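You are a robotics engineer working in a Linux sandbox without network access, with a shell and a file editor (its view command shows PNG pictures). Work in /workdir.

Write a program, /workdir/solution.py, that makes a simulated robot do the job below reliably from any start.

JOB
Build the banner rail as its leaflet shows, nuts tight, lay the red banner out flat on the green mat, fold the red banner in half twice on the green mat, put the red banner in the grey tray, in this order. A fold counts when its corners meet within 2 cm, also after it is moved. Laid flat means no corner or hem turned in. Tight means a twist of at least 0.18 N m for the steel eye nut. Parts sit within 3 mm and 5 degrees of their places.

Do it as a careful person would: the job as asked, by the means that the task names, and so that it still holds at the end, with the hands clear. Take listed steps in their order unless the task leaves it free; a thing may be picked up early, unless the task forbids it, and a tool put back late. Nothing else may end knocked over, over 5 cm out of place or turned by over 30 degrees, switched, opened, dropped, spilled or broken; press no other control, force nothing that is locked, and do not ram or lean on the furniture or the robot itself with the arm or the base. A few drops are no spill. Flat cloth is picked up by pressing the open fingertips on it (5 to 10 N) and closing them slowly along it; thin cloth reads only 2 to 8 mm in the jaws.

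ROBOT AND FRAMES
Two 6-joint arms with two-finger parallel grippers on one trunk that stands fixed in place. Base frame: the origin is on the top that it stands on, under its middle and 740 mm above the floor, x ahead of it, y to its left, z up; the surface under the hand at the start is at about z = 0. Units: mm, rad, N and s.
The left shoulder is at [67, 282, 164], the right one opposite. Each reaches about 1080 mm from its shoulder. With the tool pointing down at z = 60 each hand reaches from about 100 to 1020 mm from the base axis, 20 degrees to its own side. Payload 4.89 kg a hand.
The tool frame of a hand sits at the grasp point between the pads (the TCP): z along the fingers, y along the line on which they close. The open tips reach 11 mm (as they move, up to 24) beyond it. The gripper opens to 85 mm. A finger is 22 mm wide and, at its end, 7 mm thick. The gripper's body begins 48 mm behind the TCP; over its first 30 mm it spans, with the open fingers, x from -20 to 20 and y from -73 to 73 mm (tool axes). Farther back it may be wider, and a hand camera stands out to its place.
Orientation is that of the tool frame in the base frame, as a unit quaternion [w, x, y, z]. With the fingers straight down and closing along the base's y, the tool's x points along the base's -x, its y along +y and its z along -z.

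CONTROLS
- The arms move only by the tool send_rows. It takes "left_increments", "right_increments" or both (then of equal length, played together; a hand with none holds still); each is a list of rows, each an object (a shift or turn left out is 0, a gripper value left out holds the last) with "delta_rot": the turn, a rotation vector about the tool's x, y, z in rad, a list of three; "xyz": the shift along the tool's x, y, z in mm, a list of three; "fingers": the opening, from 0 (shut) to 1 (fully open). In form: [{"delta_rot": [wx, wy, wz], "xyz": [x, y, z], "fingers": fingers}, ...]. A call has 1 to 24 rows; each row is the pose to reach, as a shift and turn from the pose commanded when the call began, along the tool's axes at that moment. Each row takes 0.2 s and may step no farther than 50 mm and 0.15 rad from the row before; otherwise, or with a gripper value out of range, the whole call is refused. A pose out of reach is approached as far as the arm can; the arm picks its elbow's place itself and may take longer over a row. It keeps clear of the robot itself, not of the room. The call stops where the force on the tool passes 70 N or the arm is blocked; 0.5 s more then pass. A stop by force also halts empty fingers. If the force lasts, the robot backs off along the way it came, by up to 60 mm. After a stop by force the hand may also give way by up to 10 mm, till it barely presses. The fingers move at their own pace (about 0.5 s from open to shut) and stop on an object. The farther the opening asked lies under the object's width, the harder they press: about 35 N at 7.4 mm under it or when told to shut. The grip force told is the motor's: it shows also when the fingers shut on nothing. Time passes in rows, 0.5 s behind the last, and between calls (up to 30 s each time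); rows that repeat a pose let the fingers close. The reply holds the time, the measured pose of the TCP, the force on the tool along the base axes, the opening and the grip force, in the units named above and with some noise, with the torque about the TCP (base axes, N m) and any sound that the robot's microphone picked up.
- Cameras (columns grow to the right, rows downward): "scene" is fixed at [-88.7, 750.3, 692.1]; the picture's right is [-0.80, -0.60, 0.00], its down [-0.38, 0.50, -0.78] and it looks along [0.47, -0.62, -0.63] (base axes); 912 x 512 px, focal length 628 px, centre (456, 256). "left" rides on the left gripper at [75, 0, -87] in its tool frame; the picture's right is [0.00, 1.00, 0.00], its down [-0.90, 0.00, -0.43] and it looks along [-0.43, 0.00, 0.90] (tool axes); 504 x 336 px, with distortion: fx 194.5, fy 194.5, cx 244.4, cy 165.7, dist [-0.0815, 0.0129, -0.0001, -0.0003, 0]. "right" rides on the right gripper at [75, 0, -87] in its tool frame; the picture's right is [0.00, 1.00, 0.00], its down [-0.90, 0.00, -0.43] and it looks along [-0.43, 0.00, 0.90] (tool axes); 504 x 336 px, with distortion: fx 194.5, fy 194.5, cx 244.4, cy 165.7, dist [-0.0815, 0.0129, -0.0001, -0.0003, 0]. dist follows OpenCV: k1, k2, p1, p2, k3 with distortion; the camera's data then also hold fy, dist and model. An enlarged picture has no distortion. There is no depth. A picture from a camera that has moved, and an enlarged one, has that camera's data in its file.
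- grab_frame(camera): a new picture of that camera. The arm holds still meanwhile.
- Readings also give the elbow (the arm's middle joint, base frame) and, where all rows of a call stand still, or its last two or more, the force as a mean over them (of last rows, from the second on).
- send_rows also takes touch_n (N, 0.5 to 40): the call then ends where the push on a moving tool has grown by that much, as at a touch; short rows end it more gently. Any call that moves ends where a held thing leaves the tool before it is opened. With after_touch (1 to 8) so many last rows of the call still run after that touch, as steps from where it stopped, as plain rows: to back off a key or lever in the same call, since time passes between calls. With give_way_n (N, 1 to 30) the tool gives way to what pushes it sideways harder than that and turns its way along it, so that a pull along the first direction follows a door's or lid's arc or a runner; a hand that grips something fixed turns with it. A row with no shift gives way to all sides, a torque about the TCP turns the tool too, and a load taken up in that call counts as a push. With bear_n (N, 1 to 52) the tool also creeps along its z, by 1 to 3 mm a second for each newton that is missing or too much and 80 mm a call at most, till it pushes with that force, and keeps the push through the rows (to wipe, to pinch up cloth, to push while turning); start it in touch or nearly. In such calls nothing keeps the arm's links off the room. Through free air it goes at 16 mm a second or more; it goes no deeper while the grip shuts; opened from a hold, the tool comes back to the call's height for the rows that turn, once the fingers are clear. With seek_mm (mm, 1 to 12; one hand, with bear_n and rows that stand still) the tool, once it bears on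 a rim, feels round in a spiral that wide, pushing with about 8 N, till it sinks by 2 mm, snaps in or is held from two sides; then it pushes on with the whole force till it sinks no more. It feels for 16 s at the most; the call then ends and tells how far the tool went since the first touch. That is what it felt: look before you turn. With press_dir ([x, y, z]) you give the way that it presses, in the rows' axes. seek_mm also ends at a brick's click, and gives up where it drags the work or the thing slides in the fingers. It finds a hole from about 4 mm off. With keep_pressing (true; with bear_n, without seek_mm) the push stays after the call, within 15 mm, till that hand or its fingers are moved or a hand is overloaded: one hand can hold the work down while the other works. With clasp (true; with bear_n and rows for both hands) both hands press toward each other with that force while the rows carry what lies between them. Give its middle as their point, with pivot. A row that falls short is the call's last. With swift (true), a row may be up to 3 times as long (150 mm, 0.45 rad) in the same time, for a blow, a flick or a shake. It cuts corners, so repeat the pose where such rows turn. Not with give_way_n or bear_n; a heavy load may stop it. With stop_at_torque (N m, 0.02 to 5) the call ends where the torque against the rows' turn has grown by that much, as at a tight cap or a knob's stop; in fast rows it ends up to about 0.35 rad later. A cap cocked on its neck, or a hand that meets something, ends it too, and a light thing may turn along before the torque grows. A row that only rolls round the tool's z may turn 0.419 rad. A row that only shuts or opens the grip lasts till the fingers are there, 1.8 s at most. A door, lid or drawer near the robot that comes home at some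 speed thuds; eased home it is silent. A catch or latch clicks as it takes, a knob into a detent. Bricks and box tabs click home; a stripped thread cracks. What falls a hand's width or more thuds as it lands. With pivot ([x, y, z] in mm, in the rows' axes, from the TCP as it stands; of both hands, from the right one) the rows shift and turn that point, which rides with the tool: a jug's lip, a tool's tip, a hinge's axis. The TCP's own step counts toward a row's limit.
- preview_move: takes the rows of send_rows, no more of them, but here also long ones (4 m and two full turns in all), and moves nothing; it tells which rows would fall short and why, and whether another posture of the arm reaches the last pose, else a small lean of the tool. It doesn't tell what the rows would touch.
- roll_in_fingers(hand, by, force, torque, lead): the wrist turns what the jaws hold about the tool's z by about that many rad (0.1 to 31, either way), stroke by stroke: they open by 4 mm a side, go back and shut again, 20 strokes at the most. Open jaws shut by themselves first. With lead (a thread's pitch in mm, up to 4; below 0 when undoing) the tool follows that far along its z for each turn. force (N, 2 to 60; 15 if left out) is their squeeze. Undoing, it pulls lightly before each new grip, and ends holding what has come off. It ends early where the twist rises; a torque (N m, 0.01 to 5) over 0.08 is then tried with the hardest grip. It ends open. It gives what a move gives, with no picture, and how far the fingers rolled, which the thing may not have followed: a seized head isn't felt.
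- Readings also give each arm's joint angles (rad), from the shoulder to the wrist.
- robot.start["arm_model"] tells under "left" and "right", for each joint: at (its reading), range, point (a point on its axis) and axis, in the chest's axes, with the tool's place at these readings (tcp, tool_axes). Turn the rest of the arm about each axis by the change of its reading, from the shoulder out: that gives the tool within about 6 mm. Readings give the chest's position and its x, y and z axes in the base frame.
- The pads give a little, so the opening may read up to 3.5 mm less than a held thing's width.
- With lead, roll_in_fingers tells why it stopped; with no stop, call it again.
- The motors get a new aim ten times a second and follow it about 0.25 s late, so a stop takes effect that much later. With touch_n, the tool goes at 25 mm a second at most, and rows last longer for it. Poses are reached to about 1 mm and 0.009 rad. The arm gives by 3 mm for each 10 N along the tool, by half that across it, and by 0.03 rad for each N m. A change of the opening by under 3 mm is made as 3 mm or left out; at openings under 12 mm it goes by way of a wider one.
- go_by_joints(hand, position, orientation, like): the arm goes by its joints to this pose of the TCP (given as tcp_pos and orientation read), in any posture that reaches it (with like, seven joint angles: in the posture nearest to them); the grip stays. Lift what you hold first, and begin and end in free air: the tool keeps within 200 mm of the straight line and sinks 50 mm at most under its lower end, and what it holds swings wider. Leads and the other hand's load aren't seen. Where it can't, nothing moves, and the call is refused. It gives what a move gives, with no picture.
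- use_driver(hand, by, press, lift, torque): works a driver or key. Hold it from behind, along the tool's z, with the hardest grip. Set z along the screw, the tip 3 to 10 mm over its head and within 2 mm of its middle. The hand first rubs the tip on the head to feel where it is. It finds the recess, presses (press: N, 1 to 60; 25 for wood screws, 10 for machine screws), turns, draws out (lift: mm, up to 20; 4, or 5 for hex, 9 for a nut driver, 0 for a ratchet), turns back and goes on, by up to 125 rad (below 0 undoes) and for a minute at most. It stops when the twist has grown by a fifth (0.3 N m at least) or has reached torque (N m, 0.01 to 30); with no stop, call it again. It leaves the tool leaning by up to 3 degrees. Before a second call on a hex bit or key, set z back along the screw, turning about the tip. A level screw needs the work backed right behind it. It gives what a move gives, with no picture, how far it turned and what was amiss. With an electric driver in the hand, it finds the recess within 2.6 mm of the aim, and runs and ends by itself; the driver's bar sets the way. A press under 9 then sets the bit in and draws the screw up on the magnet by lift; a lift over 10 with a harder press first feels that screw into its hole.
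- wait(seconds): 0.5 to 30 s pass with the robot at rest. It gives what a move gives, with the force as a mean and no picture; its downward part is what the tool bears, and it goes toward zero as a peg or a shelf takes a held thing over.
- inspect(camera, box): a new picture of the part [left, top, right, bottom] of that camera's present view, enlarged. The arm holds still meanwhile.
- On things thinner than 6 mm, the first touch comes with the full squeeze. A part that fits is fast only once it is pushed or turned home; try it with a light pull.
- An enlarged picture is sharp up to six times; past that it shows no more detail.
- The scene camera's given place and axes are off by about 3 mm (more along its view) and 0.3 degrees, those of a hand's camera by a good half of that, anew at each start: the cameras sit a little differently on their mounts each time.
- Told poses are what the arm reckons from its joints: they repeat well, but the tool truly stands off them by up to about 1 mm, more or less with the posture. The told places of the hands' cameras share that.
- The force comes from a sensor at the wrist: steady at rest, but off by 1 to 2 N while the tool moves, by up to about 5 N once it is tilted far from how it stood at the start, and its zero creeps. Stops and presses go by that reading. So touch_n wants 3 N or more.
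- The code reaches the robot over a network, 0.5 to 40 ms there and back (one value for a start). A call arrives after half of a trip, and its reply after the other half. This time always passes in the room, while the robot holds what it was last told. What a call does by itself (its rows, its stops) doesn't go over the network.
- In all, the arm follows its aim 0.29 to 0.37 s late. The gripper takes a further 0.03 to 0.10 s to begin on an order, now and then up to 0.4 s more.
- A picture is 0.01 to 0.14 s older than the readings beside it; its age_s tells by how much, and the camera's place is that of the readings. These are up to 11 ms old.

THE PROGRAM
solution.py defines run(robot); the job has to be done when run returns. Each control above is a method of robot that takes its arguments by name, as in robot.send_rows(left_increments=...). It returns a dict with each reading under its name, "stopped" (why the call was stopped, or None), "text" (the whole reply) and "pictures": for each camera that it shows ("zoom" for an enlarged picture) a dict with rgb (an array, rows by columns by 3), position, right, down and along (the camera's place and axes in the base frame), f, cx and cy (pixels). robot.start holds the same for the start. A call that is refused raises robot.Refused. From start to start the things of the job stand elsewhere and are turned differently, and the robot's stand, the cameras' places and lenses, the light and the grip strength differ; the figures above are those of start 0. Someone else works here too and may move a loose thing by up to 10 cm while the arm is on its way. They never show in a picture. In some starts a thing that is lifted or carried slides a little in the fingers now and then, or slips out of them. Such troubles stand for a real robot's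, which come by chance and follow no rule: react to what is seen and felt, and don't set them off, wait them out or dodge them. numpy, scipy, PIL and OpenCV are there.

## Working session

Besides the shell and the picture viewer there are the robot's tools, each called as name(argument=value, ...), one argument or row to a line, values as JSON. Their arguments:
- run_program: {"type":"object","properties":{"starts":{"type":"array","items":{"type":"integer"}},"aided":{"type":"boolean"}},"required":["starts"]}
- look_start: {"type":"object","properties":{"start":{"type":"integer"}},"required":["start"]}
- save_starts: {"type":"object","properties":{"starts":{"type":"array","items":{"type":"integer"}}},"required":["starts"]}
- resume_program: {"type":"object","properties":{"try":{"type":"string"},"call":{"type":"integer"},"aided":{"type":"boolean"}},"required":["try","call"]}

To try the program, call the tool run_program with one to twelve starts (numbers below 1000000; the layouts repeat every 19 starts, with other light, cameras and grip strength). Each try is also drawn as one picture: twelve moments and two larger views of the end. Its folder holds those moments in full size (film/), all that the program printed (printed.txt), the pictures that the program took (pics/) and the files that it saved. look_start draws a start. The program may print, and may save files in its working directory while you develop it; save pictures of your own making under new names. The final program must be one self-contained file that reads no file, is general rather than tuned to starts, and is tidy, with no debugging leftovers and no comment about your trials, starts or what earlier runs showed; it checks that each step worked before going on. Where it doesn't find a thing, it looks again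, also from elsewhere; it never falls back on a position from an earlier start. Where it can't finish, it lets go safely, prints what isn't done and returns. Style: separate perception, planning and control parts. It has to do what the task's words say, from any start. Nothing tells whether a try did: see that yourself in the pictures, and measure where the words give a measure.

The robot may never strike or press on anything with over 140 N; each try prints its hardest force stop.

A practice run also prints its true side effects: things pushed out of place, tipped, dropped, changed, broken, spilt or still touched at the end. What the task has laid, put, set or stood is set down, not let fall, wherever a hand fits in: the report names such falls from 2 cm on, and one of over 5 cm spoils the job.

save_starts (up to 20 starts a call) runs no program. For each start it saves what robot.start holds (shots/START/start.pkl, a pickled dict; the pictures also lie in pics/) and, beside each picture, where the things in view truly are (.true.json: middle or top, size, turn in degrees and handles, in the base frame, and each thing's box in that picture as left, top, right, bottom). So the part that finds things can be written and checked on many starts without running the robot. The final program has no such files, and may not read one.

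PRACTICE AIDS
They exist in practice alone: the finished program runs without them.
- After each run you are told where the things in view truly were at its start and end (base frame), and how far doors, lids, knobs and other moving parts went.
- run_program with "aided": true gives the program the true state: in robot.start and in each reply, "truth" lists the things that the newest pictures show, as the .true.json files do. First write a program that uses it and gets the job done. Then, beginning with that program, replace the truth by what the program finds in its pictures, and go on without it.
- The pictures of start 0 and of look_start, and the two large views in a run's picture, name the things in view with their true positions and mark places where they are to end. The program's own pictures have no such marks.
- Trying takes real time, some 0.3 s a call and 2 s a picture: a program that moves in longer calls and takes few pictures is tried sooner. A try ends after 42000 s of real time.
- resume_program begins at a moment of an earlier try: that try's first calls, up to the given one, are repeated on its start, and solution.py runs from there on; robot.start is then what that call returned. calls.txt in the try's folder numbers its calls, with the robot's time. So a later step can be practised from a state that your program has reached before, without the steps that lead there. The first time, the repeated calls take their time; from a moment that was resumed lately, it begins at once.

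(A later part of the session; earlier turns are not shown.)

```bash
cd /workdir; cat src/70_cloth.py
```

```text
# ======================================================================================
# Control: handling cloth
# ======================================================================================

SURVEY_HALF = vec(200, 340)


class Fingers:
    """Pinches cloth up, carries it and lets it go."""

    def __init__(self, arms, eyes, scene):
        self.arms, self.eyes, self.scene = arms, eyes, scene

    def standby(self):
        return at_height(on_mat(self.scene.mat, 30, 440), 280), tool(ahead_of(self.scene.mat))

    def survey(self):
        """The banner as the right hand sees it from above the mat."""
        arms, mat = self.arms, self.scene.mat
        pose = (at_height(on_mat(mat, -20, 0), 370), tool(ahead_of(mat)))
        if arms.position("left")[1] < pose[0][1] + 120 or norm(arms.position("left") - arms.position("right")) < 300:
            aside = aloft("right", at_height(on_mat(mat, -60, -190), 230), ahead_of(mat))
            arms.travel({"left": self.standby(), "right": aside}, 140, opening=46)
        arms.travel({"left": self.standby(), "right": pose}, 140, opening=46)
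        cloth = find_cloth(self.eyes.area("right", mat.xy, SURVEY_HALF), mat, mat.xy, SURVEY_HALF)
        if cloth is None or cloth.cut_off:
            cloth = find_cloth(self.eyes.whole("right"), mat, mat.xy, vec(330, 620), 2.0)
        if cloth is None:
            raise Mishap("the banner is not to be seen")
        return cloth

    def tips(self, hand):
        position, axes = self.arms.aim[hand]
        return position + TIP_REACH * axes[:, 2]

    def holds(self, hand):
        return self.arms.width(hand) > 0.4

    def press_and_stroke(self, pinches, force, closing):
        """Presses the fingertips on the cloth, then shuts or opens the jaws slowly."""
        tracks = {}
        for pinch in pinches:
            (position, axes), opening = self.arms.aim[pinch.hand], pinch.opening
            drift = at_height(pinch.inward, 0) * pinch.drift * opening / 2 * (1 if closing else -1)
            tracks[pinch.hand] = [(position, axes, None)] * 4 + [
                (position + drift * share, axes, opening * (1 - share if closing else share))
                for share in (1 / 3, 2 / 3, 1, 1)]
        self.arms.play(tracks, bear_n=force)

    def expect_unmoved(self, pinch, cloth, slack):
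        """Compares what a hand sees round its spot with the cloth as it was seen before."""
        view = self.eyes.area(pinch.hand, pinch.spot, 100)
        near = find_cloth(view, self.scene.mat, pinch.spot, 100, 2.0)
        if near:
            depths = cloth.depth(near.plan.xy[near.plan.seen])
            inside = near.mask[near.plan.seen]
            if np.mean(np.where(inside, depths < -slack, depths > slack)) < 0.06:
                return
        raise Mishap("the banner is no longer where it was seen")

    def pinch(self, pinches, cloth, thickness=6.0, force=7.0):
        """Pinches the cloth up a little; tells whether each hand has it."""
        arms, over, low = self.arms, {}, {}
        for pinch in pinches:
            axes, reach = pinch.axes, finger_reach(pinch.opening)
            contact = at_height(pinch.spot, MAT_TOP) - reach * axes[:, 2]
            back = (thickness + 11 * abs(axes[2, 0])) / -axes[2, 2]
            over[pinch.hand], low[pinch.hand] = (contact - 80 * axes[:, 2], axes), (contact - back * axes[:, 2],)
        arms.travel(over, 130, opening=pinches[0].opening)
        self.expect_unmoved(pinches[-1], cloth, 1.5 * thickness)
        arms.follow([low], step=30)
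        self.press_and_stroke(pinches, force, True)
        arms.follow([{hand: (arms.position(hand) + 25 * UP,) for hand in low}], step=13)
        return all(map(self.holds, low))

    def unpinch(self, pinches):
        """Sets the fingertips down and spreads the ridge between them."""
        self.press_and_stroke(pinches, 5.0, False)
        self.arms.follow([{pinch.hand: (self.arms.position(pinch.hand) + 60 * UP,) for pinch in pinches}], step=30)

    def put_back(self, pinches):
        """Undoes a pinch that has only just been made."""
        self.arms.follow([{pinch.hand: (self.arms.aim[pinch.hand][0] - 20 * UP,) for pinch in pinches}], step=20)
        self.unpinch(pinches)

    def recover(self):
        """After a mishap: lays down what is still held."""
        arms, mat = self.arms, self.scene.mat
        holding = [hand for hand in HANDS if 0.4 < arms.width(hand) < 16]
        if holding:
            arms.follow([{hand: aloft(hand, at_height(on_mat(mat, 60, SIDE[hand] * 130), 25), split_yaw(arms.aim[hand][1])[0])
                          for hand in holding}], step=40)
        arms.follow([{hand: (None, None, 46) for hand in HANDS}])


class Spreader:
    """Lays the banner out flat: by its diagonal at first, then by a long hem."""

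    def __init__(self, arms, eyes, scene, fingers):
        self.arms, self.eyes, self.scene, self.fingers = arms, eyes, scene, fingers
        self.misses = 0

    def abreast(self, pinches, ahead, gap, height, left=30.0, turned=1.0):
        """A stage with both hands side by side across the mat, their inner fingers toward each other."""
        mat, stage = self.scene.mat, {}
        for pinch in pinches:
            hand = pinch.hand
            change = wrap(heading(-SIDE[hand] * mat.basis[0]) - heading(pinch.inward))
            tips = at_height(on_mat(mat, ahead, left + SIDE[hand] * gap / 2), height)
            if turned < 1:
                tips[:2] += (self.fingers.tips(hand) - tips)[:2] * (1 - turned)
            stage[hand] = aloft(hand, tips, pinch.yaw + turned * change)
        return stage

    def tauten(self, stage_for, gap, longest):
        """Widens the gap between the hands until the cloth pulls; returns the gap."""
        arms, way = self.arms, at_height(self.scene.mat.basis[0], 0)
        slack = arms.force("right") - arms.force("left")
        while gap < longest and all(map(self.fingers.holds, HANDS)):
            pull = (arms.force("right") - arms.force("left") - slack) @ way / 2
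            if pull > 1.0:
                break
            gap = min(longest, gap + (24 if pull < 0.5 else 12))
            arms.follow([stage_for(gap), {}, {}])
        return gap

    def lay(self, pinches, way, depth, end, longest, left):
        """Lifts the banner by two pinches until it hangs by depth, and draws it over the mat as it comes down."""
        arms, mat = self.arms, self.scene.mat
        gap = min(longest, norm((self.fingers.tips("left") - self.fingers.tips("right"))[:2])) - 15
        landing = end - way * (depth + (35 if way > 0 else 10))
        arms.follow([self.abreast(pinches, landing, gap, height, left, turned)
                     for height, turned in ((0.5 * depth, 0.3), (0.85 * depth, 0.65), (depth + 35, 1))]
                    + [{"rows": 3}], step=42)
        gap = self.tauten(lambda gap: self.abreast(pinches, landing, gap, depth + 35, left), gap, longest)
        stages = [self.abreast(pinches, ahead, gap, height, left) for ahead, height in (
            (landing - way * 12, depth + 22), (landing + way * 15, depth - 5), ((landing + end) / 2, depth / 2 + 10))]
        last = self.abreast(pinches, end, gap, 0, left)
        for pinch in pinches:
            position, axes = last[pinch.hand]
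            spot, pinch.yaw = (position + TIP_REACH * axes[:, 2])[:2], split_yaw(axes)[0]
            pinch.inward = -SIDE[pinch.hand] * mat.basis[0]
            pinch.yaw += wrap(ahead_of(mat) - pinch.yaw, math.pi)
            upright = stance(pinch.hand, spot - pinch.inward * pinch.opening / 2, pinch.yaw, self.scene)
            axes = axes if upright is None else upright
            last[pinch.hand] = by_tips(at_height(spot, MAT_TOP + 7 + 11 * abs(axes[2, 0])), axes)
        near = at_height(direction(ahead_of(mat)) * way * -14, 16)
        arms.follow(stages + [{hand: (p + near, r) for hand, (p, r) in last.items()}, last], step=40)
        self.fingers.unpinch(pinches)

    def spread(self):
        """Lays the banner again and again until it is flat; returns it."""
        for attempt in range(14):
            try:
                cloth = self.fingers.survey()
                sheet = Sheet(cloth, self.scene.mat)
                if sheet.flaw(BANNER_SIZE) < 16 + attempt:
                    return sheet
                if not self.by_hem(cloth):
                    self.by_diagonal(cloth)
            except Mishap as mishap:
                print("trying again:", mishap)
                self.fingers.recover()
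        raise Failed("the banner does not lie flat")

    def pinch(self, pinches, cloth, thickness):
        if self.fingers.pinch(pinches, cloth, thickness):
            self.misses = 0
            return
        self.misses += 1
        self.fingers.put_back(pinches)
        raise Mishap("the fingers did not get the banner")

    def by_hem(self, cloth):
        """Lays the banner by the ends of a long hem; tells whether it had one to take."""
        scene = self.scene
        for a, b in hem_pairs(cloth, scene.mat):
            way = unit(b.xy - a.xy)
            pinches = [tip_pinch("left", cloth, a, scene, way, 8 * self.misses),
                       tip_pinch("right", cloth, b, scene, -way, 8 * self.misses)]
            if all(pinches):
                self.pinch(pinches, cloth, 8)
                forward = (a.xy - cloth.centre) @ across(way) > 0
                self.lay(pinches, 1 if forward else -1, BANNER_SIZE[1] - 8, 140 if forward else -118, 375, 40)
                return True
        return False

    def by_diagonal(self, cloth):
        """Hangs the banner from a tip, takes the corner that trails, and lays it by these two."""
        arms, scene, mat = self.arms, self.scene, self.scene.mat
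        tips = sorted(cloth.tips(), key=lambda tip: 25 * tip.angle - norm(tip.xy - cloth.centre)
                      - 0.3 * (tip.xy - cloth.centre) @ direction(ahead_of(mat)))
        options = [tip_pinch("right", cloth, tip, scene, further=8 * self.misses) for tip in tips]
        options = [pinch for pinch in options if pinch] + pinch_options("right", cloth.centre, mat.basis[0], scene)
        if not options:
            raise Failed("the banner lies out of reach")
        first = options[self.misses // 2 % len(options)]
        self.pinch([first], cloth, 14)
        change = wrap(heading(mat.basis[0]) - heading(first.inward))
        start, top = self.fingers.tips("right"), at_height(on_mat(mat, 0, 220), 490)
        arms.follow([{"right": aloft("right", at_height(cloth.centre, 200), first.yaw + change / 3)},
                     {"right": aloft("right", at_height((cloth.centre + top[:2]) / 2, 400), first.yaw + change * 2 / 3)},
                     {"right": aloft("right", top, first.yaw + change), "rows": 5}, {"rows": 3}], step=60, swing=0.3)
        first.yaw, first.inward = first.yaw + change, mat.basis[0]
        arms.follow([{"right": aloft("right", at_height(on_mat(mat, 0, left), height), first.yaw)}
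                     for left, height in ((195, 470), (-30, 270), (-240, 75))], step=45)
        second = self.fingers.holds("right") and self.take_trailing_corner()
        if not second:
            arms.travel({"left": self.fingers.standby()}, 140, opening=46)
            arms.move("right", *aloft("right", at_height(self.fingers.tips("right"), 22), first.yaw), step=30)
            arms.move("right", opening=46)
            raise Mishap("the trailing corner was not caught")
        self.lay([second, first], 1, 235, 120, 440, 0)

    def take_trailing_corner(self):
        arms, scene, mat = self.arms, self.scene, self.scene.mat
        held = self.fingers.tips("right")[:2]
        for attempt in range(3):
            arms.travel({"left": (at_height(on_mat(mat, -20, 130), 300), tool(ahead_of(mat)))}, 200, opening=46)
            middle, half = on_mat(mat, 0, 110), vec(170, 230)
            cloth = find_cloth(self.eyes.area("left", middle, half), mat, middle, half)
            tips = [tip for tip in cloth.tips() if norm(tip.xy - held) > 215] if cloth else []
            if not tips or not self.fingers.holds("right"):
                return None
            tip = max(tips, key=lambda tip: norm(tip.xy - held))
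            pinch = tip_pinch("left", cloth, tip, scene, further=8 * attempt)
            if pinch and self.fingers.pinch([pinch], cloth, 10):
                return pinch
        return None


class Folder:
    """Folds the banner by lifting it at the line of the fold and drawing it down over the mat."""

    def __init__(self, arms, eyes, scene, fingers):
        self.arms, self.eyes, self.scene, self.fingers = arms, eyes, scene, fingers

    def pinches(self, ends, insets, leans, opening):
        """Pinches at both ends of a line, closing across it; ends and insets are the left hand's and the right's."""
        pinches = []
        for hand, end, opposite, inset, lean in zip(HANDS, ends, ends[::-1], insets, leans):
            inward = unit(opposite - end)
            yaw = heading(inward if lean < 0 else -inward)
            pinch = Pinch(hand, end + inward * inset, across(inward), yaw, opening, 0.0)
            pinch.axes = stance(hand, pinch.spot, yaw, self.scene, lean)
            if pinch.axes is None:
                raise Mishap("the line of the fold is out of reach")
            pinches.append(pinch)
        return pinches

    def held_at(self, pinches, middle, height, way, tilt=0.0):
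        """A stage with the held line square to the way, and the hands leaning that way by tilt."""
        line = pinches[0].spot - pinches[1].spot
        turned, stage = wrap(heading(across(way)) - heading(line), math.pi), {}
        for pinch in pinches:
            spot = middle + direction(heading(line) + turned) * SIDE[pinch.hand] * norm(line) / 2
            axes = leaned(turn(UP * turned) @ pinch.axes, heading(way), tilt)
            stage[pinch.hand] = by_tips(at_height(spot, height), axes)
        return stage

    def drape(self, pinches, cloth, way, depth, end, drag, thickness):
        arms = self.arms
        if not self.fingers.pinch(pinches, cloth, thickness):
            self.fingers.put_back(pinches)
            raise Mishap("the fingers did not get the banner")
        arms.follow([{pinch.hand: (arms.aim[pinch.hand][0] + UP * 0.5 * depth,) for pinch in pinches}], step=30)
        landing = end - way * (depth + drag)
        arms.follow([self.held_at(pinches, landing + way * ahead, height, way, tilt) for ahead, height, tilt in (
            (30, depth + 5, 0.3), (0, depth, 0.35), (15, depth - 25, 0.35), (0.55 * depth, 0.45 * depth, 0.45),
            (depth, 25, 0.6), (depth + drag, 12, 0.6))], step=30)
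        arms.follow([{pinch.hand: (None, None, 18) for pinch in pinches},
                     {hand: (position - 60 * axes[:, 2],) for hand, (position, axes) in arms.aim.items()}])

    def first_fold(self, sheet):
        mat, (far_left, near_left, near_right, far_right) = self.scene.mat, sheet.corners
        pinches = self.pinches([(far_left + far_right) / 2, (near_left + near_right) / 2], (14, 14), (0.1, -0.1), 50)
        self.drape(pinches, sheet.cloth, mat.basis[0], BANNER_SIZE[0] / 2, on_mat(mat, 0, 160), 50, 6)

    def second_fold(self, sheet):
        mat, (far_left, near_left, near_right, far_right) = self.scene.mat, sheet.corners
        pinches = self.pinches([(far_left + near_left) / 2, (far_right + near_right) / 2], (20, 22), (-0.2, -0.2), 56)
        self.drape(pinches, sheet.cloth, direction(ahead_of(mat)), BANNER_SIZE[1] / 2, on_mat(mat, 70, 50), 50, 10)
```

```bash
cd /workdir; cat src/50_arms.py src/52_eyes.py src/24_find.py
```

```text
# ======================================================================================
# Control: the two arms
# ======================================================================================

class Arms:
    """Moves the hands to poses in the base frame and keeps the newest readings."""

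    ROWS = 24
    GIVE = 0.4  # mm for each newton along the tool

    def __init__(self, robot):
        self.robot = robot
        self.state = robot.start
        self.leaflet = None
        self.aim = {hand: (self.position(hand), self.axes(hand)) for hand in HANDS}

    def call(self, control, **arguments):
        reply = getattr(self.robot, control)(**arguments)
        if "left_tcp_pos" in reply:
            self.state = reply
        return reply

    def position(self, hand):
        return np.array(self.state[hand + "_tcp_pos"], float)

    def axes(self, hand):
        w, x, y, z = self.state[hand + "_orientation"]
        return Rotation.from_quat([x, y, z, w]).as_matrix()

    def width(self, hand):
        return float(self.state[hand + "_width"])

    def force(self, hand):
        return np.array(self.state.get(hand + "_mean force", self.state[hand + "_ft_force"]), float)

    def joints(self, hand):
        return np.array(self.state[hand + "_joint angles"], float)

    def rows(self, hand, poses):
        """The rows for poses (position, axes, opening or None), counted from the commanded pose."""
        p0, r0 = self.aim[hand]
        return [{"xyz": (r0.T @ (p - p0)).tolist(), "delta_rot": rotvec_of(r0.T @ r).tolist(),
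                 **({} if opening is None else {"fingers": float(np.clip(opening / 85.0, 0, 1))})}
                for p, r, opening in poses]

    def note_aim(self, hand, asked, stopped, pressing):
        """Keeps track of the commanded pose, which stops and presses move away from the pose asked."""
        (p, r), force = (self.position(hand), self.axes(hand)), self.force(hand)
        if stopped or norm(p - asked[0]) > 2.5 + self.GIVE * norm(force) + 100 * pressing:
            asked = (p, r)
        if pressing:
            self.aim[hand] = (asked[0] + r[:, 2] * ((p - self.GIVE * force - asked[0]) @ r[:, 2]), asked[1])
        else:
            trust = 0.25 * (norm(force) < 2.5)
            self.aim[hand] = (asked[0] + trust * (p - asked[0]), asked[1] @ turn(trust * rotvec_of(asked[1].T @ r)))

    def play(self, tracks, **options):
        """Runs equally long lists of (position, axes, opening or None), one pose a row."""
        for first in range(0, len(next(iter(tracks.values()))), self.ROWS):
            parts = {hand: poses[first:first + self.ROWS] for hand, poses in tracks.items()}
            reply = self.call("send_rows", **{hand + "_increments": self.rows(hand, poses)
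                                              for hand, poses in parts.items()}, **options)
            for hand, poses in parts.items():
                self.note_aim(hand, poses[-1], reply["stopped"], "bear_n" in options)
            if reply["stopped"] or any(norm(self.aim[hand][0] - poses[-1][0]) > 2 for hand, poses in parts.items()):
                break
        return reply

    def follow(self, stages, step=48.0, swing=0.145, **options):
        """Passes through stages, each {hand: (position, axes, opening)}; None keeps a value."""
        hands = [hand for hand in HANDS if any(hand in stage for stage in stages)]
        now = dict(self.aim)
        tracks = {hand: [] for hand in hands}
        for stage in stages:
            legs = {}
            for hand in hands:
                p0, r0 = now[hand]
                p, r, opening = (tuple(stage.get(hand, ())) + (None,) * 3)[:3]
                now[hand] = (p0 if p is None else np.asarray(p, float), r0 if r is None else r)
                legs[hand] = (p0, r0, now[hand][0] - p0, rotvec_of(r0.T @ now[hand][1]), opening)
            pace = stage.get("step", step)
            count = max([stage.get("rows", 1)] + [
                math.ceil(max(norm(leg[2]) / pace, norm(leg[3]) / swing) - 1e-6) for leg in legs.values()])
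            for hand, (p0, r0, shift, rotation, opening) in legs.items():
                tracks[hand] += [(p0 + shift * k / count, r0 @ turn(rotation * k / count), opening)
                                 for k in range(1, count + 1)]
        if max([step] + [stage.get("step", 0) for stage in stages]) > 50 or swing > 0.15:
            options["swift"] = True
        return self.play(tracks, **options)

    def move(self, hand, position=None, axes=None, opening=None, **options):
        return self.follow([{hand: (position, axes, opening)}], **options)

    def shift(self, hand, offset, opening=None, **options):
        return self.move(hand, self.aim[hand][0] + offset, None, opening, **options)

    def roll(self, hand, angle, pace, **options):
        """Turns a hand about its own axis, by pace a row."""
        (p, r), count = self.aim[hand], max(2, math.ceil(abs(angle) / pace))
        return self.play({hand: [(p, r @ turn(UP * angle * k / count), None) for k in range(1, count + 1)]}, **options)

    def route(self, hand, goal, clearance):
        return plan_route(hand, self.aim[hand], goal, clearance, self.leaflet)

    def travel(self, goals, clearance=140.0, step=90.0, swing=0.3, opening=None):
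        """Takes hands to {hand: (position, axes)} in arcs, no lower than clearance on the way."""
        routes = {hand: self.route(hand, goal, clearance) for hand, goal in goals.items()}
        costs = {hand: np.cumsum([0.0] + [
            max(norm(b[0] - a[0]) / step, norm(rotvec_of(a[1].T @ b[1])) / swing, 1e-4)
            for a, b in zip(route, route[1:])]) for hand, route in routes.items()}
        count = math.ceil(max(cost[-1] for cost in costs.values()) + 0.8)
        shares = np.cumsum([0.6] + [1.0] * (count - 2) + [0.6])[:count]
        tracks = {}
        for hand, route in routes.items():
            marks = np.interp(shares / shares[-1] * costs[hand][-1], costs[hand], np.arange(len(route)))
            tracks[hand] = []
            for mark in marks:
                k = min(int(mark), len(route) - 2)
                (p0, r0), (p1, r1), part = route[k], route[k + 1], mark - k
                tracks[hand].append((p0 + (p1 - p0) * part, r0 @ turn(rotvec_of(r0.T @ r1) * part), opening))
        self.play(tracks, **({"swift": True} if step > 48 or swing > 0.145 else {}))
        for hand, goal in goals.items():
            self.expect_at(hand, goal[0])

    def expect_at(self, hand, position, tolerance=10.0):
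        if norm(self.position(hand) - position) > tolerance:
            raise Mishap(f"the {hand} hand did not get where it was sent")

    def can_follow(self, hand, poses):
        rows = self.rows(hand, [(p, r, None) for p, r in poses])
        return self.call("preview_move", **{hand + "_increments": rows})["text"].startswith("every row")

# ======================================================================================
# Control: looking round
# ======================================================================================

class Eyes:
    """Takes pictures with the hand cameras."""

    def __init__(self, arms):
        self.arms = arms
        self.mount = {hand: np.zeros(6) for hand in HANDS}
        self.sample = {hand: (self.whole(hand), arms.position(hand), arms.axes(hand)) for hand in HANDS}

    def whole(self, hand):
        return View(self.arms.call("grab_frame", camera=hand)["pictures"][hand], self.mount[hand])

    def pixels_of(self, hand, points):
        """Where points lie in the hand camera's present view."""
        view, position, axes = self.sample[hand]
        return view.project((points - self.arms.position(hand)) @ self.arms.axes(hand) @ axes.T + position)

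    def enlarge(self, hand, points):
        pixels = self.pixels_of(hand, np.array(points, float))
        size = np.array(self.sample[hand][0].rgb.shape[1::-1])
        low = np.clip(pixels.min(0), 0, size - 40)
        high = np.clip(pixels.max(0), low + 30, size)
        picture = self.arms.call("inspect", camera=hand, box=[*low.tolist(), *high.tolist()])["pictures"]["zoom"]
        return View(picture, self.mount[hand])

    def area(self, hand, centre, half, z=0.0):
        return self.enlarge(hand, [at_height(centre + half * vec(i, j), z) for i in (-1, 1) for j in (-1, 1)])

    def spot(self, hand, point, radius):
        return self.enlarge(hand, circle(point, UP, radius, radius / 2)[:, :3])


PART_RADII = {"flat spacer": 9.0, "tipped spacer": 11.0, "lying nut": 20.0, "standing nut": 15.0}


class Scene:
    """What has been seen on the table; posts are the tops of mounted nuts, missed the grasps that failed."""

    def __init__(self):
        self.mat = self.rail = self.strip = self.leaflet = self.tray = self.overview = None
        self.parts, self.posts, self.missed = [], [], []

    def floor_at(self, xy):
        return MAT_TOP if self.mat.outside(xy) < 0 else 0.0

    def covered(self):
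        """The ground that the rail in its cradle and the loose strip take up."""
        boxes = [Box(self.rail.xy, self.rail.angle, RAIL_SIZE + (16, 16))] if self.rail else []
        return boxes + ([Box(self.strip.xy, self.strip.angle, STRIP_SIZE)] if self.strip else [])

    def hand_room(self, position, axes):
        """How far the body of a hand stays from the leaflet, the finished rail, the tray's rim and the table."""
        points = position + HAND_CORNERS @ axes.T
        gaps = [leaflet_clearance(self.leaflet, position, axes), points[:, 2].min() - MAT_TOP]
        for thing, size, height in ((self.rail, RAIL_SIZE + 16, 85.0), (self.tray, vec(330, 230), 40.0)):
            if thing:
                gaps.append(np.maximum(Box(thing.xy, thing.angle, size).outside(points), points[:, 2] - height).min())
        return min(gaps)

    def rail_is_clear_of(self, part):
        return self.rail is None or self.rail.outside(part.xy) > 0

    def room_at(self, points, wanted):
        """How far the points are from all things but the wanted one."""
        gaps = [box.outside(points).min() for box in self.covered() if norm(box.xy - wanted.xy) > 10]
        gaps += [np.linalg.norm(points[:, :2] - part.xy, axis=1).min() - PART_RADII[part.kind]
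                 for part in self.parts if norm(part.xy - wanted.xy) > 15]
        return min(gaps, default=100.0)

    def forget(self, xy):
        self.parts = [part for part in self.parts if norm(part.xy - xy) > 22]

    def note(self, part):
        self.forget(part.xy)
        self.parts.append(part)

    def free_spot(self, size):
        """A bare box on the mat, as near to the rail as can be; its long side lies across the mat."""
        plan = Plan(self.overview, self.mat.xy, MAT_SIZE / 2, MAT_TOP, 3.0, self.mat.angle)
        taken = plan.xy[morph(plan.colours()[0] > 0.2, cv2.MORPH_OPEN, 1)]
        taken = np.vstack([taken.reshape(-1, 2)] + [part.xy for part in self.parts])
        spots = []
        for along in np.arange(-220, 221, 20):
            for side in (0, 40, -40, 80, -80) if size[0] < 150 else (0,):
                box = Box(self.mat.point(along, side), self.mat.angle - math.pi / 2, size)
                room = min([30.0, *box.outside(taken)])
                reach = min(reach_margin(hand, at_height(box.xy, 30), TOOL_DOWN) for hand in HANDS)
                spots.append((norm(box.xy - self.rail.xy) - 20 * room - 5 * min(reach, 40), box))
        return min(spots, key=lambda spot: spot[0])[1]


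class Box:
    """A level rectangle: centre, heading of its long side and size."""

    def __init__(self, xy, angle, size):
        self.xy, self.angle, self.size = np.asarray(xy, float), angle, np.asarray(size, float)
        self.basis = np.array([direction(angle), across(direction(angle))])

    def point(self, along, side=0.0):
        return self.xy + vec(along, side) @ self.basis

    def local(self, points):
        return (np.asarray(points, float)[..., :2] - self.xy) @ self.basis.T

    def outside(self, points):
        """How far the points lie outside; below 0 within."""
        return (np.abs(self.local(points)) - self.size / 2).max(-1)


def box_round(plan, mask):
    (x, y), size, degrees = cv2.minAreaRect(np.argwhere(mask)[:, ::-1].astype(np.float32))
    angle = heading(plan.basis[0]) + math.radians(degrees) + (math.pi / 2 if size[0] < size[1] else 0)
    return Box(plan.point((x, y)), wrap(angle, math.pi), (vec(max(size), min(size)) + 1) * plan.pitch)


def find_mat(views):
    plans = [Plan(view, vec(380, 0), vec(450, 700), MAT_TOP, 2.0) for view in views]
    green = np.any([plan.seen & (plan.colours()[0] < -0.4) for plan in plans], 0)
    green = largest(morph(morph(green, cv2.MORPH_CLOSE, 2), cv2.MORPH_OPEN, 3))
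    if green.any():
        box = box_round(plans[0], green)
        if np.abs(box.size - MAT_SIZE).max() < 25:
            return Box(box.xy, wrap(box.angle - math.pi / 2, math.pi) + math.pi / 2, MAT_SIZE)
    return None


def find_leaflet(view, mat):
    """The ground under the leaflet's stand, which rises from the box's near side; None if unseen."""
    plan = Plan(view, mat.xy + vec(250, 250), vec(200, 400), 0.0, 2.0)
    hues, grey, light = plan.colours()
    paper = morph(plan.seen & (grey > 0.5) & (light > 0.2) & (np.abs(hues) < 0.3), cv2.MORPH_CLOSE, 4)
    paper = largest(morph(paper, cv2.MORPH_OPEN, 11))
    rows = np.flatnonzero(paper.any(1))
    if len(rows) < 60:
        return None
    front = plan.point(np.c_[paper.argmax(1)[rows], rows])
    front = front[front[:, 0] < np.percentile(front[:, 0], 30) + 15]
    dx, dy, x, y = cv2.fitLine(front.astype(np.float32), cv2.DIST_L1, 0, 0.01, 0.01).ravel()
    edge = Box((x, y), wrap(math.atan2(dy, dx) - math.pi / 2, math.pi) + math.pi / 2, (0, 0))
    span = edge.local(front)[:, 0]
    return Box(edge.point((span.max() + span.min()) / 2, -LEAFLET_DEPTH / 2), edge.angle,
               (np.ptp(span) + 20, LEAFLET_DEPTH))


def find_bar(views, z, size, bright):
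    """The best match for a long grey bar, bright or dark, whose top lies at this height."""
    pitch, total, count = 2.5, 0.0, 0.0
    for view in views:
        plan = Plan(view, vec(330, 150), 560, z, pitch)
        hues, grey, light = plan.colours()
        match = np.clip(2.5 * grey - 0.9, 0, 1) * (np.abs(hues) < 0.3) * ((light > 0.22) == bright)
        total, count = total + match * plan.seen, count + plan.seen
    image = np.where(count > 0, total / np.maximum(count, 1), 0.5).astype(np.float32)
    middle, (length, width) = image.shape[0] // 2, np.round(size / pitch).astype(int)
    best = (0.0, None)
    for degrees in np.arange(-90, 90, 1.5):
        spin = cv2.getRotationMatrix2D((middle, middle), degrees, 1)
        turned = cv2.warpAffine(image, spin, image.shape)
        flank, gap = cv2.blur(turned, (length + 1, 3)), width // 2 + 5
        scores = cv2.blur(turned, (length + 1, width | 1)) - np.maximum(np.roll(flank, gap, 0), np.roll(flank, -gap, 0))
        if scores.max() > best[0]:
            xy = plan.point(cv2.invertAffineTransform(spin) @ np.r_[peak(scores), 1])
            best = (scores.max(), Box(xy, math.radians(degrees), size))
    return best[1] if best[0] > 0.5 else None


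def find_specks(view, centre, half, covered, posts):
    """Places of small things that stand out from the table or the mat, clear of covered boxes and of posts."""
    plan = Plan(view, centre, half, 6.0, 1.0)
    hues, grey, light = plan.colours()
    mat, table = hues < -0.4, (np.abs(hues) < 0.25) & (np.abs(grey) < 0.3)
    ground = morph(plan.seen & (mat | table), cv2.MORPH_OPEN, 4)
    banner = morph(morph(hues > 0.35, cv2.MORPH_OPEN, 4), cv2.MORPH_DILATE, 8)
    inside = morph(hull(ground), cv2.MORPH_ERODE, 3) & ~banner
    for box in covered:
        inside &= box.outside(plan.xy) > 0
    for base in ARM_BASE.values():
        inside &= np.linalg.norm(plan.xy - base, axis=-1) > 85
    for top in posts:
        shadow = np.zeros(inside.shape, np.uint8)
        cv2.line(shadow, *map(tuple, plan.cast([at_height(top, RAIL_TOP), top]).tolist()), 1, 44)
        inside &= shadow == 0
    odd = morph(inside & (grey > 0.35) & (np.abs(hues) < 0.3), cv2.MORPH_OPEN, 1)
    labels, _ = ndimage.label(morph(odd, cv2.MORPH_CLOSE, 4))
    specks = []
    for index, window in enumerate(ndimage.find_objects(labels), 1):
        pixels = np.argwhere(labels[window] == index)[:, ::-1] + (window[1].start, window[0].start)
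        size = sorted(cv2.minAreaRect(pixels.astype(np.float32))[1])
        if len(pixels) > 70 and size[0] > 7 and 12 < size[1] < 60:
            specks.append(plan.point(pixels.mean(0)))
    return specks


def shade_round(view, point, radius):
    """The median greyness and lightness (over that of the table) on a level circle round a point."""
    plan = Plan(view, point, 45, point[2], 0.5)
    _, grey, light = plan.colours()
    ring = np.abs(np.linalg.norm(plan.xy - point[:2], axis=-1) - radius) < 0.8
    return float(np.median(grey[ring])), float(np.median(light[ring]))


def is_white(view, part):
    top = at_height(part.xy, part.floor + (SPACER_HEIGHT if part.kind == "flat spacer" else 2 * SPACER_RADIUS))
    grey, light = shade_round(view, top, 6.0 if part.kind == "flat spacer" else 2.5)
    return grey > 0.4 and light > 0.35


PART_PERIODS = {"flat spacer": 0.0, "tipped spacer": math.pi, "lying nut": 2 * math.pi, "standing nut": math.pi}


def fit_part(view, xy, floor, reach=14.0):
    """The spacer or nut whose silhouette and outline best explain what lies near xy, or None."""
    plan = Plan(view, xy, reach + 32, floor + 8, 0.6)
    hues, grey, _ = plan.colours()
    odd = (np.clip(2 * grey - 0.3, 0, 1) * np.clip((0.55 - np.abs(hues)) / 0.2, 0, 1) * plan.seen).astype(np.float32)
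    evidence, cut = 1.4 * odd - 0.4, int(reach / plan.pitch)
    found = []
    for kind, period in PART_PERIODS.items():
        leads = []
        for angle in np.arange(0, period + 0.01, 0.15):
            pattern = part_silhouette(plan, kind, xy, angle, floor)[cut:-cut, cut:-cut]
            scores = cv2.matchTemplate(evidence, pattern, cv2.TM_CCORR) / math.sqrt(pattern.sum() * 400) * plan.pitch
            leads.append((scores.max(), angle, *(xy + (peak(scores) - cut) * plan.pitch)))
        cover, angle, x, y = max(leads)
        angles = angle + vec(-0.15, 0, 0.15) if period else (0.0,)
        seen = fit_outline(view, part_outline(kind, floor), vec(x, y), 2.5, angles, 0.8)
        seen.kind, seen.floor = kind, floor
        if seen.score > 0.25 and cover > 0.2 and ("nut" in kind or is_white(view, seen)):
            found.append((seen.score + 0.5 * cover, seen))
    return max(found, key=lambda entry: entry[0])[1] if found else None
```

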